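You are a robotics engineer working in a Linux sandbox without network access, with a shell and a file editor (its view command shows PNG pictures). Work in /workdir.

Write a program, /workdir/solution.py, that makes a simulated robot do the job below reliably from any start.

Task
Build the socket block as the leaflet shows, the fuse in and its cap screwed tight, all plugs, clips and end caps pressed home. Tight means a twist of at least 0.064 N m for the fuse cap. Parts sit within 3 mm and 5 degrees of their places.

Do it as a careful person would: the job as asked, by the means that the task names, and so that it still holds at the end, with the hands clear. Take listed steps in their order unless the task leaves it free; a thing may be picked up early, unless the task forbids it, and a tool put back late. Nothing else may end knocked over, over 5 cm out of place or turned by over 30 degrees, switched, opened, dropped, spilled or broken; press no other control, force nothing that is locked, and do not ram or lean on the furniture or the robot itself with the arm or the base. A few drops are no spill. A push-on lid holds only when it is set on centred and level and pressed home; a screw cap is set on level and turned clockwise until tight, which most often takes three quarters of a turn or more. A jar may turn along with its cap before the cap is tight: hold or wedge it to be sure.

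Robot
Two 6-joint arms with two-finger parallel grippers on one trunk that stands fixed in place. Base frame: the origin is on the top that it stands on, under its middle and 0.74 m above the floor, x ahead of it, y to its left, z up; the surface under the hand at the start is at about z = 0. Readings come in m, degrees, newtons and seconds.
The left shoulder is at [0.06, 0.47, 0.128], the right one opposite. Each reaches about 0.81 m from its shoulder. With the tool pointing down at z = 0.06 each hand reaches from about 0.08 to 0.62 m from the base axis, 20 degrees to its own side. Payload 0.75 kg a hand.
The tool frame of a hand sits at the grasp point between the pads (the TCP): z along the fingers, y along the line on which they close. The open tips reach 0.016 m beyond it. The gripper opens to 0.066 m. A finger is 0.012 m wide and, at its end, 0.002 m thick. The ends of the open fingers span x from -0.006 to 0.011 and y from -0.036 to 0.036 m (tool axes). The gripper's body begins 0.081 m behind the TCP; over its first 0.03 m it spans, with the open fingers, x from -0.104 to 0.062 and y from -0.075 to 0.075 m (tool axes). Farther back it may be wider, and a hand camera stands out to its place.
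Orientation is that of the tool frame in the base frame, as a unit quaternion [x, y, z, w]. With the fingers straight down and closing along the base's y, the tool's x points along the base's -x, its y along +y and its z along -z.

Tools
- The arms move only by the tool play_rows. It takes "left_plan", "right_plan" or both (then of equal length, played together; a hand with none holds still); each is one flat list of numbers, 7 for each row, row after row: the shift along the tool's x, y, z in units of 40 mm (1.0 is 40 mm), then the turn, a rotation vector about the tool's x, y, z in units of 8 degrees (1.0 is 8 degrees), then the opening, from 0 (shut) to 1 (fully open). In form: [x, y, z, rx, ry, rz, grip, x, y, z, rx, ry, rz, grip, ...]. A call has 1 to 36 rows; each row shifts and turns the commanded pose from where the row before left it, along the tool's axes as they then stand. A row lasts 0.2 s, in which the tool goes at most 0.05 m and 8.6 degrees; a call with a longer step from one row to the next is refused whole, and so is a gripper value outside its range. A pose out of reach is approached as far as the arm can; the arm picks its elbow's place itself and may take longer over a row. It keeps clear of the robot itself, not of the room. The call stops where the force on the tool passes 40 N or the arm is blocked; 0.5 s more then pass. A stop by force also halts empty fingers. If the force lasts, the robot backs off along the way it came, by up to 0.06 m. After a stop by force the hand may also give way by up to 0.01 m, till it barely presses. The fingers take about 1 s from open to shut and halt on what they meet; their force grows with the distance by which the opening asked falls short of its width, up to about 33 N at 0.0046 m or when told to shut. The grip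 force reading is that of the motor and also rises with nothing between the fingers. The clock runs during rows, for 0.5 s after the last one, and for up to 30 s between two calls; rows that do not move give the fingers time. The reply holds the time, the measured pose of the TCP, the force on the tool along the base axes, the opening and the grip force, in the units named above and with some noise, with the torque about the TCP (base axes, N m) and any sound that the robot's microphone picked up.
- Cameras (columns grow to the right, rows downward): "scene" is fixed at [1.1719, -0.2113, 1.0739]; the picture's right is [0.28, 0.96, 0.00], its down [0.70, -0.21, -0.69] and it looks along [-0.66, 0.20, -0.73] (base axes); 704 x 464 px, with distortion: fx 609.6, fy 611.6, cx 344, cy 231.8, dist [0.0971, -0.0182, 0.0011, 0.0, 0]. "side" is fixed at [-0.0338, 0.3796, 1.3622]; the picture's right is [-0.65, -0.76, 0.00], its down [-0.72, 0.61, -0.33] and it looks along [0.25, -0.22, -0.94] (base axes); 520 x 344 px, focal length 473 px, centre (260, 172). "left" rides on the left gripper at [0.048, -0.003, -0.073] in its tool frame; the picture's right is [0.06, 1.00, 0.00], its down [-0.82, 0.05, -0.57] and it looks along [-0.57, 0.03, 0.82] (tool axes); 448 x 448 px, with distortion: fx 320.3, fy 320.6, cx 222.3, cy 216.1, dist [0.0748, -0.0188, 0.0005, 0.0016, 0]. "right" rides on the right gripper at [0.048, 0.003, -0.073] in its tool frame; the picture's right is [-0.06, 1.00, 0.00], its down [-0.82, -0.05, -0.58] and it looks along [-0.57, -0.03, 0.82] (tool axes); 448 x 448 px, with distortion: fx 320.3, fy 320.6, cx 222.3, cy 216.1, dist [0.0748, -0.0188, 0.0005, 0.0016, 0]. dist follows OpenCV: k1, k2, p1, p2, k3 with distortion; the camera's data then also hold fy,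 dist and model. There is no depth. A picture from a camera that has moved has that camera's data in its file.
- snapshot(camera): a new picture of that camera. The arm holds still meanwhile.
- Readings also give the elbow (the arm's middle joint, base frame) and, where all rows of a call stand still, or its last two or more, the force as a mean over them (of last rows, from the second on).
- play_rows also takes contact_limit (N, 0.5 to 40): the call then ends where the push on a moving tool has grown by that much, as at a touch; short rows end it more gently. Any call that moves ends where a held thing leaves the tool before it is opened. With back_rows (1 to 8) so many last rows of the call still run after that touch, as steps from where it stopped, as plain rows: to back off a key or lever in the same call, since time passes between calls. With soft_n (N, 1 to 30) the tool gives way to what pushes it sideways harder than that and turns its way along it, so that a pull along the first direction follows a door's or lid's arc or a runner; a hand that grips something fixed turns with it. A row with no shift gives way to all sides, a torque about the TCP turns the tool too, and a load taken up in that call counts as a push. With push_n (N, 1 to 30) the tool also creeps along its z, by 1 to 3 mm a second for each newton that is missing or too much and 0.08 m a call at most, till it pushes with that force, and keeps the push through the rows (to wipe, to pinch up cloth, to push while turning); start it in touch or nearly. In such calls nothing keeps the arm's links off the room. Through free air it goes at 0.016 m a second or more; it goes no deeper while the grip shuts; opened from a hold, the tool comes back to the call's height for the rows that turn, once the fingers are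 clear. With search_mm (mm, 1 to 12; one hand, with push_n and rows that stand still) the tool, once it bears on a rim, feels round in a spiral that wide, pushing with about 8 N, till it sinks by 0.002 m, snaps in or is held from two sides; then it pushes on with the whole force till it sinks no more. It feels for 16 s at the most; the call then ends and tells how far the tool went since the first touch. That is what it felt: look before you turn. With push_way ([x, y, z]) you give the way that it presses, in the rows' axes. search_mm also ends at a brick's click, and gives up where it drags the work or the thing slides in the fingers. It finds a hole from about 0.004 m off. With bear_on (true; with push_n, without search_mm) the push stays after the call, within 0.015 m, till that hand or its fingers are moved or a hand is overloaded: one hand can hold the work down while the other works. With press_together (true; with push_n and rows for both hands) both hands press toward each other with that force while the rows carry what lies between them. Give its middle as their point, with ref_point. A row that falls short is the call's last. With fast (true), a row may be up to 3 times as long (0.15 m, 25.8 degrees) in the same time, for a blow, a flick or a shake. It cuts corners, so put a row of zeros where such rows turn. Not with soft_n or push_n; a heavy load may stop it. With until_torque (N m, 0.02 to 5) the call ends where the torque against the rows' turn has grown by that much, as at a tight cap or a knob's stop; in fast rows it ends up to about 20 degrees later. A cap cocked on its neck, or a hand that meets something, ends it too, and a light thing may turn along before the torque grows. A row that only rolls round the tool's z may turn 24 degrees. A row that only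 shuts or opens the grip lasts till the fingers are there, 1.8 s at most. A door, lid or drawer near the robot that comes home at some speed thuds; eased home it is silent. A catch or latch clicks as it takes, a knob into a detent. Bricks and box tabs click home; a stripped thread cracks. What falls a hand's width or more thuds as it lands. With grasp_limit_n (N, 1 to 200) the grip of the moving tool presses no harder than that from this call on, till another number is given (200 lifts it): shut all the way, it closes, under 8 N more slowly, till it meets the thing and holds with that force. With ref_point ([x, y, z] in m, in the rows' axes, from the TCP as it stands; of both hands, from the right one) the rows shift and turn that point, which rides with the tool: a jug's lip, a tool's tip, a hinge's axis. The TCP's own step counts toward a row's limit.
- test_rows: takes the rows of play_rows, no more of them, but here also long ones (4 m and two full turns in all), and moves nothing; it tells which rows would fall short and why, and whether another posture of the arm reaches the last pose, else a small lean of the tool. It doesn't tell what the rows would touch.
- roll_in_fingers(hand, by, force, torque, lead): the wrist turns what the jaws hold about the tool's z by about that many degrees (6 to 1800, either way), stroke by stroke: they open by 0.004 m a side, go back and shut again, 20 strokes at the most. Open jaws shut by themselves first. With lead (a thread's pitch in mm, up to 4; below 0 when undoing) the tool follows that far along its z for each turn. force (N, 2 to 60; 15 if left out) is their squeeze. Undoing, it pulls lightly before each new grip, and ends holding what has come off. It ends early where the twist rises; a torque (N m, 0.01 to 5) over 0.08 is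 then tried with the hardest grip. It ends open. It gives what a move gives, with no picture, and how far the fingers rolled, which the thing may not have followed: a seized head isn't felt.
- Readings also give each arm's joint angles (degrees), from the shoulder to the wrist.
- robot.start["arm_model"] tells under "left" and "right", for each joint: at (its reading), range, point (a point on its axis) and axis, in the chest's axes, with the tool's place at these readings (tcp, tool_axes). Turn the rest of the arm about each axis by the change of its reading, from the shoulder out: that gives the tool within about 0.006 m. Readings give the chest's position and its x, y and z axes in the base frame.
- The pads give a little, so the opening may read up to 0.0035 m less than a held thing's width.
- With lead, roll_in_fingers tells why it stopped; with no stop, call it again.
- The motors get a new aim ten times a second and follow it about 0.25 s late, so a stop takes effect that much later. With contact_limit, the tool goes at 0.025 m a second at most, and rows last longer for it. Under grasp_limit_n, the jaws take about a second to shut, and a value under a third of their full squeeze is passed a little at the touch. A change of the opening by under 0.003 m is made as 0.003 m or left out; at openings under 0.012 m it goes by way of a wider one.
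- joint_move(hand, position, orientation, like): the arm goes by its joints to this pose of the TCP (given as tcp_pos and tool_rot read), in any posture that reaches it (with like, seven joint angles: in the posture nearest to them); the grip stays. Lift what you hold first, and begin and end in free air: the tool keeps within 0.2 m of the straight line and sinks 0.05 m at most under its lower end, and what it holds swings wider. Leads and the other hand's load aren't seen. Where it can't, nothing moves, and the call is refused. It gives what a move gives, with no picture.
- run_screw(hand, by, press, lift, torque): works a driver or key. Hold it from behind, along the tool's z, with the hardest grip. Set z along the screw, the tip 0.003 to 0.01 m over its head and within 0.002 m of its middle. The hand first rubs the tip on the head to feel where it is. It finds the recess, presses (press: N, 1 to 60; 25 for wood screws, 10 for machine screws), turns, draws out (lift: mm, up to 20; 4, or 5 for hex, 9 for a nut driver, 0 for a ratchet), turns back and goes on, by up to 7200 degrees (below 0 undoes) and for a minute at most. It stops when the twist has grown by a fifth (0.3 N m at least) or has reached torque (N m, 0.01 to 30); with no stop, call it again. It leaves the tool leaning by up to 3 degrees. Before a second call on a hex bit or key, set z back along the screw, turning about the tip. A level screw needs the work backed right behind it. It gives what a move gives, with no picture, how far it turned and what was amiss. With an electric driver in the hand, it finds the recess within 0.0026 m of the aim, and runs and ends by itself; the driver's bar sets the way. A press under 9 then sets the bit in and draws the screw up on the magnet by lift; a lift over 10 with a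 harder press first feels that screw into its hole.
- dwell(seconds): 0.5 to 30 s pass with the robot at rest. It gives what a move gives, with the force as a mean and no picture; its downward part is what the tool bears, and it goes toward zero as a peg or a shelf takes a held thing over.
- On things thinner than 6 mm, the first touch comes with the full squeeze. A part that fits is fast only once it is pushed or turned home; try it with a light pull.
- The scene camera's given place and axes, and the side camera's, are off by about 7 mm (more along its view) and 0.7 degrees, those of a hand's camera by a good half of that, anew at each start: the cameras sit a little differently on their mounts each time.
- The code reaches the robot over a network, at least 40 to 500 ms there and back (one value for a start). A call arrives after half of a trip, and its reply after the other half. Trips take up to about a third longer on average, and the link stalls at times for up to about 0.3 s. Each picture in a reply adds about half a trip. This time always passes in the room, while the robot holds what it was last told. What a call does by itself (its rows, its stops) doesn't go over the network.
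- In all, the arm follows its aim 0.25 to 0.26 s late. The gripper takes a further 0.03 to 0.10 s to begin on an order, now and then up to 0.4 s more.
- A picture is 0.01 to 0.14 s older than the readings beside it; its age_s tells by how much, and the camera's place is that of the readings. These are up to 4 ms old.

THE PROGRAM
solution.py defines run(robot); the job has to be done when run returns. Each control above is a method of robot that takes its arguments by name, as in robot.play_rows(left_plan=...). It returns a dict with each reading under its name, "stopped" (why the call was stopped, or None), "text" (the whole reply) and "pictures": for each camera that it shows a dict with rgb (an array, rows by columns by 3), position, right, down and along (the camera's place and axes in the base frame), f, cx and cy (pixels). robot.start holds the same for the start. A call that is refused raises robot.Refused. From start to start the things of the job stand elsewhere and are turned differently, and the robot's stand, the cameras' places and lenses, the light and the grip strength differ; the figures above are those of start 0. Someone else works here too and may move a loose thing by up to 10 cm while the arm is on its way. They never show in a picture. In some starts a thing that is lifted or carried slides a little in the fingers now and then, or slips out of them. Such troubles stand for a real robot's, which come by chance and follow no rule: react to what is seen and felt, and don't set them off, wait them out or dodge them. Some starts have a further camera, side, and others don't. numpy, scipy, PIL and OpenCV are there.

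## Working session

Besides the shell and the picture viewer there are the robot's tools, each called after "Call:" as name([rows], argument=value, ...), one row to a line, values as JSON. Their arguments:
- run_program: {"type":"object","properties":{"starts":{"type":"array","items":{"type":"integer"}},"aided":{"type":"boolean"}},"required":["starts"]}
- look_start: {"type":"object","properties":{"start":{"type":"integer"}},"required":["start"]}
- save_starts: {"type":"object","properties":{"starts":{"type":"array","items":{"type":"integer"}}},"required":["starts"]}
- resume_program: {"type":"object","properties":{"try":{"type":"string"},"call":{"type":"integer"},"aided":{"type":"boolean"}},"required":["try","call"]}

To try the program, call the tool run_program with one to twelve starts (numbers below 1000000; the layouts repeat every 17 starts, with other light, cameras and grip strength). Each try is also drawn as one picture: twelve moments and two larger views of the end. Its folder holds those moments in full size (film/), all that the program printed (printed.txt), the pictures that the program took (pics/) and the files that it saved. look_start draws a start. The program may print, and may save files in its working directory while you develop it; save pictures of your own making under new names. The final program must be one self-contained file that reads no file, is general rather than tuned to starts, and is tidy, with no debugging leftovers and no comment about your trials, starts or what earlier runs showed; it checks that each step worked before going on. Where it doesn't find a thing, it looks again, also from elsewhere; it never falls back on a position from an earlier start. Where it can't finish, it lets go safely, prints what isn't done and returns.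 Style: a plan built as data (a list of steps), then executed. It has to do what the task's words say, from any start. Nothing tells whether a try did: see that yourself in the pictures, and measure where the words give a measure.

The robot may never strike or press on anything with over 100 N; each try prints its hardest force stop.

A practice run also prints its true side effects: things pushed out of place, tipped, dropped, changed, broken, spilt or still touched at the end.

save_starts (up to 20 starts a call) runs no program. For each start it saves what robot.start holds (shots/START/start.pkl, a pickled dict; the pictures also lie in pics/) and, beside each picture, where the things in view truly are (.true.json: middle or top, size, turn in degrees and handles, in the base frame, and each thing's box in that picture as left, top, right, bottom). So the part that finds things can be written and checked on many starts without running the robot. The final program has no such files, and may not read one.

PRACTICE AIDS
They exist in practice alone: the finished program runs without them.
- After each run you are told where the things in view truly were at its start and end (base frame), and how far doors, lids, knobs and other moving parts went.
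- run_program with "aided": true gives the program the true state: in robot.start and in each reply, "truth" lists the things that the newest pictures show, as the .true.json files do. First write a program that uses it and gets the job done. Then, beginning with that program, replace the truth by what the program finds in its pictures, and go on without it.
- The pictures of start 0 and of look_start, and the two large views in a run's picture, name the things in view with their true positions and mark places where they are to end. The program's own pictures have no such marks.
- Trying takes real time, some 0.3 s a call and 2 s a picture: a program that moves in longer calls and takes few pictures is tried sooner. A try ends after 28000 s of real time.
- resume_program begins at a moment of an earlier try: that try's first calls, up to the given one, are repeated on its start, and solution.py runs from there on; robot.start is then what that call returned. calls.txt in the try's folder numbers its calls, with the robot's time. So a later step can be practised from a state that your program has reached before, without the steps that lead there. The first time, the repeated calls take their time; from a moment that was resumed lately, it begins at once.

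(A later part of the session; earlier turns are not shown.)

Call:
run_program(starts=[53,54,55,56,57,58,59,60])

```text
start 53: the program ran to its end; ended at 2751 s after 1422 calls; force stops 0; side effects: none; picture: runs/031_start53/film.png
truly, at the start (base frame, m): switch module middle [0.422, 0.114, 0.033], turned 99.0 degrees; white outlet module middle [0.541, 0.372, 0.027], turned 135.0 degrees; grey outlet module middle [0.442, -0.091, 0.03], turned 96.0 degrees; red outlet module middle [0.476, -0.19, 0.03], turned 115.0 degrees; charger module middle [0.392, -0.186, 0.03], turned -176.0 degrees; data module middle [0.489, 0.185, 0.03], turned -179.0 degrees; fuse middle [0.375, -0.34, 0.028], turned -90.0 degrees; end cap middle [0.188, 0.328, 0.012], turned -175.0 degrees; end cap middle [0.508, 0.291, 0.019], turned 19.0 degrees; fuse cap middle [0.495, -0.268, 0.02], turned 96.0 degrees; cord clip middle [0.187, -0.391, 0.009], turned 92.0 degrees; cord clip middle [0.321, -0.376, 0.019], turned -159.0 degrees; outlet tester middle [0.301, 0.328, 0.026], turned 18.0 degrees; plug timer middle [0.418, 0.258, 0.03], turned -106.0 degrees; phone charger middle [0.371, 0.475, 0.02], turned 85.0 degrees; memory stick middle [0.24, -0.265, 0.042], turned 0.0 degrees
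truly, at the end (base frame, m): switch module middle [0.314, 0.162, 0.041], turned -90.0 degrees; white outlet module middle [0.314, 0.112, 0.038], turned -90.0 degrees; grey outlet module middle [0.314, 0.062, 0.038], turned -90.0 degrees; red outlet module middle [0.314, 0.012, 0.038], turned -90.0 degrees; charger module middle [0.313, -0.041, 0.038], turned -90.0 degrees; data module middle [0.313, -0.091, 0.038], turned -90.0 degrees; end cap middle [0.314, -0.125, 0.031], turned -90.0 degrees; end cap middle [0.314, 0.196, 0.031], turned -90.0 degrees; fuse cap middle [0.314, 0.152, 0.068], turned -39.0 degrees; cord clip middle [0.361, -0.04, 0.025], turned 90.0 degrees; cord clip middle [0.361, 0.11, 0.025], turned 90.0 degrees; outlet tester middle [0.314, 0.112, 0.069], turned 0.0 degrees; plug timer middle [0.314, 0.062, 0.067], turned 0.0 degrees; phone charger middle [0.314, 0.013, 0.067], turned 0.0 degrees; memory stick middle [0.313, -0.029, 0.074], turned 0.0 degrees; card reader middle [0.313, -0.053, 0.071], turned 0.0 degrees
The socket block is built.

start 54: the program ran to its end; ended at 2903 s after 1430 calls; force stops 0; side effects: none; picture: runs/031_start54/film.png
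truly, at the start (base frame, m): switch module middle [0.481, 0.005, 0.033], turned -112.0 degrees; white outlet module middle [0.495, 0.414, 0.03], turned 59.0 degrees; grey outlet module middle [0.482, -0.085, 0.03], turned -118.0 degrees; red outlet module middle [0.47, 0.075, 0.03], turned -90.0 degrees; charger module middle [0.429, -0.178, 0.03], turned 83.0 degrees; data module middle [0.501, 0.161, 0.03], turned -91.0 degrees; fuse middle [0.375, -0.34, 0.028], turned -90.0 degrees; end cap middle [0.215, 0.316, 0.021], turned 180.0 degrees; end cap middle [0.348, 0.26, 0.019], turned 62.0 degrees; fuse cap middle [0.481, -0.282, 0.02], turned -4.0 degrees; cord clip middle [0.261, -0.401, 0.011], turned -91.0 degrees; cord clip middle [0.392, -0.297, 0.019], turned 131.0 degrees; outlet tester middle [0.255, 0.39, 0.044], turned 0.0 degrees; plug timer middle [0.335, 0.338, 0.033], turned 87.0 degrees; phone charger middle [0.33, 0.468, 0.019], turned -179.0 degrees; memory stick middle [0.24, -0.265, 0.042], turned 0.0 degrees
truly, at the end (base frame, m): switch module middle [0.314, 0.163, 0.041], turned -90.0 degrees; white outlet module middle [0.313, 0.113, 0.038], turned -90.0 degrees; grey outlet module middle [0.313, 0.063, 0.038], turned -90.0 degrees; red outlet module middle [0.313, 0.014, 0.038], turned -90.0 degrees; charger module middle [0.313, -0.039, 0.038], turned -90.0 degrees; data module middle [0.313, -0.09, 0.038], turned -90.0 degrees; end cap middle [0.314, -0.124, 0.031], turned 90.0 degrees; end cap middle [0.314, 0.197, 0.031], turned 90.0 degrees; fuse cap middle [0.314, 0.153, 0.068], turned -49.0 degrees; cord clip middle [0.361, -0.039, 0.025], turned -91.0 degrees; cord clip middle [0.361, 0.111, 0.025], turned 90.0 degrees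; outlet tester middle [0.313, 0.113, 0.069], turned 0.0 degrees; plug timer middle [0.313, 0.063, 0.067], turned 0.0 degrees; phone charger middle [0.313, 0.014, 0.068], turned 0.0 degrees; memory stick middle [0.313, -0.027, 0.074], turned 179.0 degrees; card reader middle [0.313, -0.051, 0.071], turned 0.0 degrees
The socket block is built.

start 55: the program ran to its end; ended at 2607 s after 1377 calls; force stops 0; side effects: none; picture: runs/031_start55/film.png
truly, at the start (base frame, m): switch module middle [0.433, -0.062, 0.033], turned 71.0 degrees; white outlet module middle [0.486, 0.331, 0.03], turned 99.0 degrees; grey outlet module middle [0.433, -0.15, 0.03], turned -6.0 degrees; red outlet module middle [0.47, 0.025, 0.03], turned -90.0 degrees; charger module middle [0.453, -0.241, 0.03], turned 175.0 degrees; data module middle [0.47, 0.105, 0.03], turned -90.0 degrees; fuse middle [0.375, -0.39, 0.028], turned -90.0 degrees; end cap middle [0.175, 0.35, 0.014], turned 180.0 degrees; end cap middle [0.402, 0.232, 0.019], turned 2.0 degrees; fuse cap middle [0.546, -0.344, 0.011], turned -89.0 degrees; cord clip middle [0.264, -0.412, 0.022], turned -90.0 degrees; cord clip middle [0.36, -0.46, 0.011], turned -73.0 degrees; outlet tester middle [0.305, 0.269, 0.026], turned 11.0 degrees; plug timer middle [0.476, 0.208, 0.03], turned 58.0 degrees; phone charger middle [0.357, 0.386, 0.025], turned 68.0 degrees; memory stick middle [0.24, -0.315, 0.042], turned 0.0 degrees
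truly, at the end (base frame, m): switch module middle [0.314, 0.112, 0.041], turned -90.0 degrees; white outlet module middle [0.314, 0.062, 0.038], turned -90.0 degrees; grey outlet module middle [0.313, 0.012, 0.038], turned -90.0 degrees; red outlet module middle [0.314, -0.039, 0.038], turned -90.0 degrees; charger module middle [0.313, -0.09, 0.038], turned -90.0 degrees; data module middle [0.313, -0.14, 0.038], turned -90.0 degrees; end cap middle [0.314, -0.174, 0.031], turned 90.0 degrees; end cap middle [0.314, 0.146, 0.031], turned 90.0 degrees; fuse cap middle [0.314, 0.102, 0.068], turned 28.0 degrees; cord clip middle [0.361, 0.061, 0.025], turned -90.0 degrees; cord clip middle [0.361, -0.089, 0.025], turned 90.0 degrees; outlet tester middle [0.314, 0.062, 0.069], turned 0.0 degrees; plug timer middle [0.313, 0.013, 0.068], turned 0.0 degrees; phone charger middle [0.314, -0.039, 0.068], turned 0.0 degrees; memory stick middle [0.313, -0.078, 0.074], turned 0.0 degrees; card reader middle [0.313, -0.103, 0.071], turned 0.0 degrees
The socket block is built.

start 56: the program ran to its end; ended at 3122 s after 1521 calls; force stops 0; side effects: none; picture: runs/031_start56/film.png
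truly, at the start (base frame, m): switch module middle [0.47, -0.005, 0.033], turned -90.0 degrees; white outlet module middle [0.417, 0.258, 0.03], turned -61.0 degrees; grey outlet module middle [0.47, -0.085, 0.03], turned -90.0 degrees; red outlet module middle [0.488, 0.069, 0.03], turned 6.0 degrees; charger module middle [0.396, -0.183, 0.03], turned -123.0 degrees; data module middle [0.47, 0.155, 0.03], turned -90.0 degrees; fuse middle [0.375, -0.34, 0.028], turned -90.0 degrees; end cap middle [0.179, 0.359, 0.015], turned -180.0 degrees; end cap middle [0.334, 0.255, 0.019], turned 77.0 degrees; fuse cap middle [0.487, -0.293, 0.02], turned 137.0 degrees; cord clip middle [0.152, -0.333, 0.009], turned 123.0 degrees; cord clip middle [0.421, -0.384, 0.019], turned -84.0 degrees; outlet tester middle [0.25, 0.327, 0.029], turned -178.0 degrees; plug timer middle [0.343, 0.344, 0.03], turned -81.0 degrees; phone charger middle [0.489, 0.448, 0.025], turned -8.0 degrees; memory stick middle [0.24, -0.265, 0.042], turned 0.0 degrees
truly, at the end (base frame, m): switch module middle [0.314, 0.161, 0.041], turned -90.0 degrees; white outlet module middle [0.314, 0.111, 0.038], turned -90.0 degrees; grey outlet module middle [0.313, 0.061, 0.038], turned -90.0 degrees; red outlet module middle [0.313, 0.011, 0.038], turned -90.0 degrees; charger module middle [0.313, -0.042, 0.038], turned -90.0 degrees; data module middle [0.313, -0.092, 0.038], turned -90.0 degrees; end cap middle [0.314, -0.126, 0.031], turned -90.0 degrees; end cap middle [0.314, 0.195, 0.031], turned -90.0 degrees; fuse cap middle [0.314, 0.151, 0.068], turned 95.0 degrees; cord clip middle [0.361, 0.11, 0.025], turned 90.0 degrees; cord clip middle [0.361, -0.04, 0.025], turned 90.0 degrees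; outlet tester middle [0.314, 0.111, 0.069], turned 0.0 degrees; plug timer middle [0.313, 0.062, 0.067], turned 0.0 degrees; phone charger middle [0.313, 0.012, 0.067], turned 0.0 degrees; memory stick middle [0.313, -0.03, 0.074], turned -1.0 degrees; card reader middle [0.313, -0.054, 0.071], turned 0.0 degrees
The socket block is built.

start 57: the program ran to its end; ended at 1794 s after 998 calls; force stops 0; side effects: none; picture: runs/031_start57/film.png
truly, at the start (base frame, m): switch module middle [0.47, 0.045, 0.033], turned -90.0 degrees; white outlet module middle [0.506, 0.401, 0.03], turned 8.0 degrees; grey outlet module middle [0.497, -0.039, 0.03], turned -173.0 degrees; red outlet module middle [0.47, 0.125, 0.03], turned -90.0 degrees; charger module middle [0.483, -0.149, 0.03], turned -45.0 degrees; data module middle [0.439, 0.213, 0.03], turned -173.0 degrees; fuse middle [0.375, -0.29, 0.028], turned -90.0 degrees; end cap middle [0.178, 0.35, 0.009], turned 19.0 degrees; end cap middle [0.476, 0.327, 0.019], turned -167.0 degrees; fuse cap middle [0.489, -0.217, 0.02], turned -50.0 degrees; cord clip middle [0.215, -0.281, 0.019], turned 77.0 degrees; cord clip middle [0.305, -0.362, 0.011], turned -91.0 degrees; outlet tester middle [0.297, 0.466, 0.026], turned -177.0 degrees; plug timer middle [0.433, 0.523, 0.026], turned -119.0 degrees; phone charger middle [0.383, 0.439, 0.025], turned 176.0 degrees; memory stick middle [0.24, -0.215, 0.042], turned 0.0 degrees
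truly, at the end (base frame, m): switch module middle [0.314, 0.212, 0.041], turned -90.0 degrees; white outlet module middle [0.314, 0.162, 0.038], turned -90.0 degrees; grey outlet module middle [0.314, 0.112, 0.038], turned -90.0 degrees; red outlet module middle [0.314, 0.063, 0.038], turned -90.0 degrees; charger module middle [0.314, 0.013, 0.038], turned -90.0 degrees; data module middle [0.314, -0.039, 0.038], turned -90.0 degrees; fuse middle [0.313, 0.202, 0.058], turned -1.0 degrees; end cap middle [0.314, -0.074, 0.031], turned -90.0 degrees; end cap middle [0.314, 0.246, 0.031], turned -90.0 degrees; fuse cap middle [0.489, -0.217, 0.02], turned -50.0 degrees; cord clip middle [0.215, -0.281, 0.019], turned 93.0 degrees; cord clip middle [0.305, -0.362, 0.011], turned -91.0 degrees; outlet tester middle [0.296, 0.466, 0.026], turned -177.0 degrees; plug timer middle [0.433, 0.525, 0.025], turned -118.0 degrees; phone charger middle [0.383, 0.439, 0.025], turned 176.0 degrees; memory stick middle [0.24, -0.215, 0.042], turned 0.0 degrees
Stopped because the right arm met something. Not done: screw fuse cap, press clip, press clip, press outlet tester, press plug timer, press phone charger, press purple stick, press pink stick, press teal stick, press white stick

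start 58: the program ran to its end; ended at 2439 s after 1344 calls; force stops 0; side effects: none; picture: runs/031_start58/film.png
truly, at the start (base frame, m): switch module middle [0.449, -0.059, 0.033], turned -33.0 degrees; white outlet module middle [0.47, 0.185, 0.03], turned -90.0 degrees; grey outlet module middle [0.438, -0.17, 0.03], turned 39.0 degrees; red outlet module middle [0.492, 0.021, 0.03], turned -7.0 degrees; charger module middle [0.371, -0.259, 0.03], turned -21.0 degrees; data module middle [0.489, 0.105, 0.03], turned 54.0 degrees; end cap middle [0.259, 0.25, 0.033], turned -90.0 degrees; end cap middle [0.307, 0.228, 0.019], turned 176.0 degrees; fuse cap middle [0.549, -0.374, 0.01], turned 87.0 degrees; cord clip middle [0.23, -0.355, 0.019], turned 101.0 degrees; cord clip middle [0.364, -0.428, 0.019], turned -76.0 degrees; outlet tester middle [0.148, 0.266, 0.016], turned -20.0 degrees; plug timer middle [0.475, 0.262, 0.03], turned 57.0 degrees; phone charger middle [0.441, 0.418, 0.019], turned 174.0 degrees; memory stick middle [0.24, -0.315, 0.042], turned 0.0 degrees; card reader middle [0.295, -0.315, 0.039], turned 0.0 degrees
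truly, at the end (base frame, m): switch module middle [0.313, 0.112, 0.041], turned -90.0 degrees; white outlet module middle [0.313, 0.062, 0.038], turned -90.0 degrees; grey outlet module middle [0.313, 0.012, 0.038], turned -90.0 degrees; red outlet module middle [0.313, -0.04, 0.038], turned -90.0 degrees; charger module middle [0.313, -0.09, 0.038], turned -90.0 degrees; data module middle [0.313, -0.14, 0.038], turned -90.0 degrees; end cap middle [0.313, 0.146, 0.031], turned -91.0 degrees; end cap middle [0.313, -0.174, 0.031], turned -90.0 degrees; fuse cap middle [0.313, 0.102, 0.068], turned -106.0 degrees; cord clip middle [0.36, -0.089, 0.025], turned 89.0 degrees; cord clip middle [0.36, 0.061, 0.025], turned 90.0 degrees; outlet tester middle [0.313, 0.062, 0.069], turned 0.0 degrees; plug timer middle [0.313, 0.013, 0.067], turned 0.0 degrees; phone charger middle [0.313, -0.04, 0.067], turned 0.0 degrees; memory stick middle [0.313, -0.078, 0.074], turned 0.0 degrees; card reader middle [0.313, -0.102, 0.071], turned 0.0 degrees
The socket block is built.

start 59: the program ran to its end; ended at 2996 s after 1472 calls; force stops 0; side effects: none; picture: runs/031_start59/film.png
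truly, at the start (base frame, m): switch module middle [0.47, -0.055, 0.033], turned -90.0 degrees; white outlet module middle [0.338, 0.393, 0.03], turned 86.0 degrees; grey outlet module middle [0.47, -0.135, 0.03], turned -90.0 degrees; red outlet module middle [0.47, 0.025, 0.03], turned -90.0 degrees; charger module middle [0.427, -0.216, 0.03], turned 179.0 degrees; data module middle [0.47, 0.105, 0.03], turned -90.0 degrees; fuse middle [0.375, -0.39, 0.028], turned -90.0 degrees; end cap middle [0.177, 0.244, 0.014], turned -180.0 degrees; end cap middle [0.37, 0.21, 0.019], turned -95.0 degrees; fuse cap middle [0.44, -0.413, 0.02], turned 165.0 degrees; cord clip middle [0.205, -0.403, 0.019], turned 178.0 degrees; cord clip middle [0.341, -0.363, 0.019], turned -124.0 degrees; outlet tester middle [0.196, 0.349, 0.024], turned -140.0 degrees; plug timer middle [0.391, 0.466, 0.029], turned 103.0 degrees; phone charger middle [0.539, 0.286, 0.022], turned 136.0 degrees; memory stick middle [0.24, -0.315, 0.042], turned 0.0 degrees
truly, at the end (base frame, m): switch module middle [0.313, 0.112, 0.041], turned -90.0 degrees; white outlet module middle [0.313, 0.062, 0.038], turned -90.0 degrees; grey outlet module middle [0.313, 0.013, 0.038], turned -90.0 degrees; red outlet module middle [0.314, -0.039, 0.038], turned -90.0 degrees; charger module middle [0.313, -0.09, 0.038], turned -90.0 degrees; data module middle [0.313, -0.141, 0.038], turned -90.0 degrees; end cap middle [0.314, -0.175, 0.031], turned -90.0 degrees; end cap middle [0.313, 0.146, 0.031], turned 90.0 degrees; fuse cap middle [0.313, 0.102, 0.068], turned -59.0 degrees; cord clip middle [0.36, -0.089, 0.025], turned 91.0 degrees; cord clip middle [0.36, 0.061, 0.025], turned 90.0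 degrees; outlet tester middle [0.313, 0.063, 0.069], turned 0.0 degrees; plug timer middle [0.313, 0.013, 0.067], turned 0.0 degrees; phone charger middle [0.314, -0.039, 0.067], turned 0.0 degrees; memory stick middle [0.313, -0.079, 0.074], turned 1.0 degrees; card reader middle [0.313, -0.103, 0.071], turned 1.0 degrees
The socket block is built.

start 60: the program ran to its end; ended at 3106 s after 1440 calls; force stops 0; side effects: none; picture: runs/031_start60/film.png
truly, at the start (base frame, m): switch module middle [0.45, 0.002, 0.033], turned -151.0 degrees; white outlet module middle [0.448, 0.47, 0.027], turned 145.0 degrees; grey outlet module middle [0.47, -0.085, 0.03], turned -90.0 degrees; red outlet module middle [0.47, 0.075, 0.03], turned -90.0 degrees; charger module middle [0.467, -0.229, 0.03], turned -153.0 degrees; data module middle [0.425, 0.175, 0.03], turned 144.0 degrees; fuse middle [0.375, -0.34, 0.028], turned -90.0 degrees; end cap middle [0.241, 0.331, 0.022], turned 94.0 degrees; end cap middle [0.428, 0.269, 0.019], turned -174.0 degrees; fuse cap middle [0.471, -0.309, 0.02], turned -66.0 degrees; cord clip middle [0.188, -0.354, 0.011], turned -160.0 degrees; cord clip middle [0.305, -0.396, 0.015], turned -80.0 degrees; outlet tester middle [0.15, 0.3, 0.016], turned -91.0 degrees; plug timer middle [0.382, 0.348, 0.03], turned -3.0 degrees; phone charger middle [0.527, 0.382, 0.025], turned -150.0 degrees; memory stick middle [0.24, -0.265, 0.042], turned 0.0 degrees
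truly, at the end (base frame, m): switch module middle [0.314, 0.162, 0.041], turned -91.0 degrees; white outlet module middle [0.313, 0.112, 0.038], turned -90.0 degrees; grey outlet module middle [0.314, 0.062, 0.038], turned -90.0 degrees; red outlet module middle [0.313, 0.012, 0.038], turned -90.0 degrees; charger module middle [0.314, -0.039, 0.038], turned -90.0 degrees; data module middle [0.313, -0.09, 0.038], turned -90.0 degrees; end cap middle [0.314, -0.124, 0.031], turned 90.0 degrees; end cap middle [0.314, 0.196, 0.031], turned 90.0 degrees; fuse cap middle [0.314, 0.152, 0.068], turned 123.0 degrees; cord clip middle [0.361, -0.039, 0.025], turned 90.0 degrees; cord clip middle [0.361, 0.111, 0.025], turned 90.0 degrees; outlet tester middle [0.313, 0.112, 0.069], turned 0.0 degrees; plug timer middle [0.314, 0.062, 0.068], turned 0.0 degrees; phone charger middle [0.313, 0.012, 0.067], turned 0.0 degrees; memory stick middle [0.313, -0.027, 0.074], turned 0.0 degrees; card reader middle [0.313, -0.051, 0.071], turned 0.0 degrees
The socket block is built.
```

```bash
cd /workdir; grep -a "TROUBLE\|FAILED\|STOPPED\|BLOCKED\|ADRIFT\|MEND\|end;\|pressed again\|tamp" runs/031_*/log.txt | sed 's/runs.031_start//; s/.log.txt//; s/  */ /g' | cut -c1-130; grep -a "saved s18" runs/031_*/log.txt
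```

```text
53:[1422] end; robot time 2750.9 cpu 147
54:[80] TROUBLE Trouble('the end cap is no longer where it was') 
54:[1430] end; robot time 2903.3 cpu 149
55:[77] TROUBLE Trouble('the end cap is no longer where it was') 
55:[1377] end; robot time 2606.6 cpu 149
56:[734] TROUBLE Slip('the fuse has slid in the left hand') 
56:[1521] end; robot time 3121.7 cpu 148
57:[782] TROUBLE Trouble('the fuse finds no way into its place') 
57:[851] TROUBLE Slip('the fuse has slid in the left hand') 
57:[892] TROUBLE Trouble('no hand can take hold of the fuse cap') 
57:[907] TROUBLE Trouble('no hand can take hold of the fuse cap') 
57:[925] STOPPED right right hand out of reach, approached as far as the arm can
57:[925] TROUBLE Trouble('the right arm met something') 
57:[939] STOPPED right right hand out of reach, approached as far as the arm can
57:[939] TROUBLE Trouble('the right arm met something') 
57:[953] STOPPED right right hand out of reach, approached as far as the arm can
57:[953] TROUBLE Trouble('the right arm met something') 
57:[967] STOPPED right right hand out of reach, approached as far as the arm can
57:[967] TROUBLE Trouble('the right arm met something') 
57:[981] STOPPED right right hand out of reach, approached as far as the arm can
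57:[981] TROUBLE Trouble('the right arm met something') 
57:[995] STOPPED right right hand out of reach, approached as far as the arm can
57:[995] TROUBLE Trouble('the right arm met something') 
57:[995] FAILED fuse cap the right arm met something
57:[998] end; robot time 1793.9 cpu 116
58:[450] ADRIFT left [ 0.25 -2.98 5.28 -0.11 -2.11 0.02]
58:[464] BLOCKED left [-0.88 0.71 -3.1 0.61 0.29 -0.14] [-12.3, 10.9, 0.3]
58:[1344] end; robot time 2439.0 cpu 140
59:[1472] end; robot time 2995.7 cpu 190
60:[1440] end; robot time 3105.9 cpu 185
runs/031_start53/log.txt:[1421] saved s18 {'snap': 13, 'pop': 2}
runs/031_start54/log.txt:[1429] saved s18 {'snap': 14, 'pop': 3}
runs/031_start55/log.txt:[1376] saved s18 {'snap': 11}
runs/031_start56/log.txt:[1520] saved s18 {'snap': 13, 'pop': 2}
runs/031_start58/log.txt:[1343] saved s18 {'snap': 11}
runs/031_start59/log.txt:[1471] saved s18 {'snap': 17, 'pop': 6}
runs/031_start60/log.txt:[1439] saved s18 {'snap': 11}
```

```bash
cd /workdir && awk '/=== step 9/{f=1} f' runs/031_start57/log.txt | cut -c1-190 | head -120
```

```text
[878] === step 9 fuse cap t 1475.0
[882] measure switch module [ 0.01 -0.19  0.14  0.05 -0.08 -0.13] edges 0.78/275 at [ -0.62 126.38  38.04] -89.9 rail [-0.19  0.27  0.11]
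[888] confirm fuse cap [ -1.07  -1.38   1.32 -13.14  -0.38  -4.99] <fill 0.51 edges 0.47/99 q 1.46 lead 20>
[890] confirm fuse cap [  0.07  -1.01   1.6  -13.48  -0.74  -5.63] <fill 0.54 edges 0.48/149 q 1.49 lead 20>
[892] confirm fuse cap [ -1.19  -1.4    0.95 -12.27  -1.07  -4.04] <fill 0.53 edges 0.46/197 q 1.45 lead 20>
[892] plan fuse cap []
[892] dislodge fuse cap inf left
[892] TROUBLE Trouble('no hand can take hold of the fuse cap') 
[898] measure switch module [-0.03 -0.1   0.03  0.01  0.    0.05] edges 0.77/276 at [ -0.57 126.28  38.07] -89.8 rail [-0.22  0.27  0.14]
[903] confirm fuse cap [-1.96 -0.63 -0.19 -9.99 -1.49 -8.73] <fill 0.49 edges 0.54/98 q 1.58 lead 20>
[905] confirm fuse cap [ -1.27  -0.4    0.09 -11.01  -1.95  -9.06] <fill 0.49 edges 0.56/147 q 1.62 lead 20>
[907] confirm fuse cap [ -4.06  -1.65  -1.34 -11.04  -1.46  -9.87] <fill 0.49 edges 0.57/193 q 1.62 lead 20>
[907] plan fuse cap []
[907] dislodge fuse cap inf left
[907] TROUBLE Trouble('no hand can take hold of the fuse cap') 
[914] measure switch module [ 0.03  0.09  0.04 -0.   -0.   -0.1 ] edges 0.78/277 at [ -0.46 126.29  38.11] -89.9 rail [-0.27  0.34  0.15]
[920] confirm fuse cap [ 8.39  3.99  4.11 -0.31 -0.46 -0.77] <fill 0.53 edges 0.56/104 q 1.65 lead 20>
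[922] confirm fuse cap [ 8.92  4.19  4.35 -0.71 -0.34 -1.02] <fill 0.51 edges 0.55/156 q 1.61 lead 20>
[924] confirm fuse cap [10.71  4.81  5.54 -0.7   1.38 -0.1 ] <fill 0.52 edges 0.55/210 q 1.62 lead 20>
[924] plan fuse cap []
[924] dislodge fuse cap 32.11869 right
[925] STOPPED right right hand out of reach, approached as far as the arm can
[925] TROUBLE Trouble('the right arm met something') 
[933] measure switch module [-0.12  0.15 -0.24 -0.05  0.01  0.13] edges 0.77/276 at [ -0.65 126.55  37.88] -89.8 rail [-0.22  0.24  0.14]
[938] confirm fuse cap [ 2.14  1.28  0.93 -0.14 -0.69 -1.09] <fill 0.46 edges 0.56/100 q 1.58 lead 20>
[939] STOPPED right right hand out of reach, approached as far as the arm can
[939] TROUBLE Trouble('the right arm met something') 
[947] measure switch module [ 0.07  0.03 -0.02 -0.    0.04  0.03] edges 0.78/275 at [ -0.62 126.55  37.86] -89.8 rail [-0.18  0.27  0.14]
[952] confirm fuse cap [ 5.83  2.99  3.02 -0.1  -0.19  0.24] <fill 0.51 edges 0.56/103 q 1.62 lead 20>
[953] STOPPED right right hand out of reach, approached as far as the arm can
[953] TROUBLE Trouble('the right arm met something') 
[961] measure switch module [ 0.03 -0.33  0.27  0.09 -0.06 -0.16] edges 0.77/277 at [ -0.61 126.29  38.13] -89.9 rail [-0.17  0.21  0.14]
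[966] confirm fuse cap [ 2.83  1.57  1.39 -0.93 -0.91 -0.31] <fill 0.50 edges 0.57/101 q 1.64 lead 20>
[967] STOPPED right right hand out of reach, approached as far as the arm can
[967] TROUBLE Trouble('the right arm met something') 
[975] measure switch module [ 0.01  0.3  -0.22 -0.07  0.07  0.06] edges 0.77/273 at [ -0.57 126.56  37.91] -89.9 rail [-0.15  0.24  0.16]
[980] confirm fuse cap [ 25.44   8.77  11.22 -57.04   8.32  92.45] <fill 0.67 edges 0.55/92 q 1.77 lead 5>
[981] STOPPED right right hand out of reach, approached as far as the arm can
[981] TROUBLE Trouble('the right arm met something') 
[989] measure switch module [ 0.01 -0.04  0.09 -0.03 -0.05  0.03] edges 0.79/275 at [ -0.55 126.51  38.  ] -89.8 rail [-0.18  0.24  0.16]
[994] confirm fuse cap [ 0.7   0.75  0.18  0.35 -0.25 -0.73] <fill 0.49 edges 0.59/99 q 1.67 lead 20>
[995] STOPPED right right hand out of reach, approached as far as the arm can
[995] TROUBLE Trouble('the right arm met something') 
[995] saved s9 {'snap': 4, 'pop': 2}
[995] FAILED fuse cap the right arm met something
[998] end; robot time 1793.9 cpu 116
```

```bash
cd /workdir && head -40 runs/031_start57/log.txt | cut -c1-190; ls runs/031_start57 | tr '\n' ' ' | cut -c1-3000
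```

```text
[0] === step -1 kit t 0.0
[51] missing []
[51] missing []
[51] missing []
[51] saved s-1 {}
[51] === step 0 end cap t 94.3
[55] confirm end cap [ 0.34 -0.02  0.83 -0.51 -1.52  0.33] <fill 0.67 edges 0.93/170 q 2.53 lead 20>
[55] plan end cap [('pick', 'left', 2), ('put', 'left', 0), ('pick', 'right', 0), ('pass', 'right', 42), ('fit', 'left', 0)]
[57] before grasp end cap [-0.25  0.19 -0.11  0.34  0.65 -0.3 ] <fill 0.72 edges 0.93/123 q 2.58 lead 0> <cam 0.98/54 ok 1.5>
[62] at grasp end cap [ 0.63 -0.24  0.63  0.12 -0.21  0.14] sweep 5.5 width 49.9
[63] closed 37.8 of 38.7 [ 0.38 -0.3   1.07 -0.14  0.02  0.31]
[65] inspect 1 end cap [-0.73  0.08  0.99  0.16 -0.28 -0.24] share 0.83 of 162 lead 20 width 37.8 <cam 0.93/42 ok 0.6>
[65] plan end cap [('pass', 'left', 51), ('pass', 'right', 35), ('fit', 'left', 0)]
[68] inspect 1 end cap [-0.83  0.04  0.96  0.23 -0.16 -0.14] share 0.79 of 160 lead 20 width 37.8 <cam 0.90/403 ok 1.4>
[70] hand over end cap [ 0.23  1.21 -2.26 -0.14 -0.21  0.98] share 0.88 of 48 <cam 0.79/367 ok 1.4> [0.88, 0.64, 0.7, 0.64, 0.86]
[73] at grasp end cap [-0.12  0.17 -0.85 -0.19  0.15  0.14] sweep 4.5 width 26.9
[74] closed 16.8 of 18.0 [ 0.67 -1.25 -0.82 -0.33  0.05 -0.42]
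[78] inspect 1 end cap [-0.38 -0.1   0.41  0.19  0.28 -0.  ] share 0.97 of 43 lead 20 width 16.8 <cam 0.82/424 ok 0.9>
[78] plan end cap [('pass', 'right', 35), ('fit', 'left', 0)]
[80] inspect 1 end cap [-0.31 -0.1   0.2   0.13  0.18 -0.03] share 0.96 of 43 lead 20 width 16.8 <cam 0.86/403 ok 1.3>
[82] hand over end cap [ 0.71  0.65  1.24 -0.17  0.41  0.3 ] share 0.89 of 68 <cam 0.86/452 ok 1.5> [0.89, 0.79, 0.81, 0.77, 0.83]
[85] at grasp end cap [-0.67  0.2   0.24  0.15 -0.03 -0.1 ] sweep 4.5 width 26.9
[86] closed 16.8 of 18.0 [-0.55  1.   -0.04  0.25 -0.08  0.  ]
[90] inspect 1 end cap [ 1.55 -0.05  0.3  -0.09 -0.26  0.2 ] share 0.93 of 62 lead 20 width 16.8 <cam 0.77/339 ok 0.6>
[90] plan end cap [('fit', 'left', 0)]
[95] inspect 2 end cap [ 1.39 -0.2   0.41 -0.15 -0.21  0.15] share 0.80 of 128 lead 20 width 16.8 <cam 0.76/230 ok 1.0> <cam 0.88/390 ok 1.4>
[100]   hover [0. 0.] [ 0.09 -0.05  1.34 -0.09 -0.1  -0.02]
[101]   feel 0 [-0.51  0.43 -0.15  0.02 -0.1  -0.03] [-0.7, -0.5, 4.6]
[102]   feel 2 [-0.51  0.32 -0.85  0.02 -0.1  -0.15] [-4.4, 3.7, 3.7]
[103]   feel 4 [ 0.04 -0.18 -3.29  0.02  0.14  0.07] [-3.4, 2.6, 0.8]
[104]   push 10 [-0.15 -0.06  2.37  0.34 -0.1  -0.28] [ 2.44 -2.76  5.5 ] [0. 0.] bend 106
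[105] HEARD snap
[105]   push 13 [-0.56  0.13  0.86  0.34 -0.1  -0.3 ] [ 3.46 -4.05 12.4 ] [0. 0.] bend 106
[106] pressed end cap {'snap': 1} [-0.49  0.06  0.85  0.34 -0.1  -0.3 ]
[114] measure end cap [-0.25  0.22 -0.05 -0.16  0.09  0.15] edges 0.94/88 at [ -0.18 160.01  34.7 ] -90.1 rail [-0.4   0.72  0.11]
[114] RESULT end cap True [-0.17 -0.29  0.8   0.18 -0.01 -0.18]
[114] saved s0 {'snap': 1}
[114] === step 1 switch module t 238.5
[118] confirm switch module [-1.4  -0.97 -2.92 -3.81  2.56 -0.01] <fill 0.11 edges 0.87/336 q 1.85 lead 20>
[120] confirm switch module [-0.27  0.18  0.03 -0.02 -0.    0.09] <fill 0.31 edges 0.79/518 q 1.88 lead 20>
calls.txt film film.png log.txt pics printed.txt s-1.pkl s0.pkl s1.pkl s2.pkl s3.pkl s4.pkl s5.pkl s6.pkl s7.pkl s8.pkl s9.pkl solution.py trace.pkl v0055_0_confirm.jpg v0055_1_confirm.jpg v0057_2_before.jpg v0065_3_inspect.jpg v0068_4_inspect.jpg v0070_5_pass.jpg v0078_6_inspect.jpg v0080_7_inspect.jpg v0082_8_pass.jpg v0090_9_inspect.jpg v0095_0_inspect.jpg v0095_1_inspect.jpg v0114_2_measure.jpg v0114_3_measure.jpg v0122_4_confirm.jpg v0122_5_confirm.jpg v0122_6_confirm.jpg v0122_7_confirm.jpg v0124_8_before.jpg v0130_9_inspect.jpg v0133_0_inspect.jpg v0145_1_confirm.jpg v0145_2_confirm.jpg v0147_3_before.jpg v0154_4_inspect.jpg v0157_5_inspect.jpg v0186_6_measure.jpg v0186_7_measure.jpg v0189_8_before.jpg v0210_0_measure.jpg v0210_9_measure.jpg v0215_1_confirm.jpg v0215_2_confirm.jpg v0217_3_before.jpg v0223_4_inspect.jpg v0226_5_inspect.jpg v0238_6_confirm.jpg v0238_7_confirm.jpg v0242_8_before.jpg v0251_9_inspect.jpg v0253_0_inspect.jpg v0282_1_measure.jpg v0282_2_measure.jpg v0284_3_before.jpg v0305_4_measure.jpg v0305_5_measure.jpg v0311_6_confirm.jpg v0311_7_confirm.jpg v0313_8_before.jpg v0327_9_inspect.jpg v0330_0_inspect.jpg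 v0362_1_measure.jpg v0362_2_measure.jpg v0364_3_before.jpg v0378_4_measure.jpg v0378_5_measure.jpg v0383_6_confirm.jpg v0383_7_confirm.jpg v0385_8_before.jpg v0391_9_inspect.jpg v0394_0_inspect.jpg v0407_1_confirm.jpg v0407_2_confirm.jpg v0409_3_before.jpg v0416_4_inspect.jpg v0418_5_inspect.jpg v0449_6_measure.jpg v0449_7_measure.jpg v0451_8_before.jpg v0467_0_measure.jpg v0467_9_measure.jpg v0472_1_confirm.jpg v0472_2_confirm.jpg v0474_3_before.jpg v0482_4_inspect.jpg v0485_5_inspect.jpg v0514_6_measure.jpg v0514_7_measure.jpg v0519_8_confirm.jpg v0519_9_confirm.jpg v0521_0_before.jpg v0531_1_inspect.jpg v0534_2_inspect.jpg v0548_3_confirm.jpg v0548_4_confirm.jpg v0551_5_before.jpg v0559_6_inspect.jpg v0561_7_inspect.jpg v0588_8_measure.jpg v0588_9_measure.jpg v0594_0_confirm.jpg v0594_1_confirm.jpg v0596_2_before.jpg v0603_3_inspect.jpg v0606_4_inspect.jpg v0608_5_pass.jpg v0618_6_inspect.jpg v0622_7_inspect.jpg v0622_8_inspect.jpg v0632_9_inspect.jpg v0640_0_inspect.jpg v0655_1_measure.jpg v0655_2_measure.jpg v0660_3_measure.jpg v0660_4_measure.jpg v0665_5_confirm.jpg v0665_6_confirm.jpg v0667_7_before.jpg v0675_8_inspect.jpg v0678_9_inspect.jpg v0680_0_pass.jpg v0689_1_inspect.jpg v0694_2_inspect.jpg v0694_3_inspect.jpg v0694_4_measure.jpg v0694_5_measure.jpg v0704_6_inspect.jpg v0712_7_inspect.jpg v0720_8_inspect.jpg v0729_9_inspect.jpg v0738_0_inspect.jpg v0745_1_inspect.jpg v0754_2_inspect.jpg v0762_3_inspect.jpg v0772_4_inspect.jpg v0782_5_inspect.jpg v0789_6_inspect.jpg v0789_7_inspect.jpg v0789_8_measure.jpg v0789_9_measure.jpg v0800_0_inspect.jpg v0812_1_inspect.jpg v0819_2_inspect.jpg v0826_3_inspect.jpg v0833_4_inspect.jpg v0843_5_inspect.jpg v0851_6_inspect.jpg v0858_0_measure.jpg v0858_7_inspect.jpg v0858_8_inspect.jpg v0858_9_measure.jpg v0874_1_measure.jpg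 v0874_2_measure.jpg v0878_3_measure.jpg 
```

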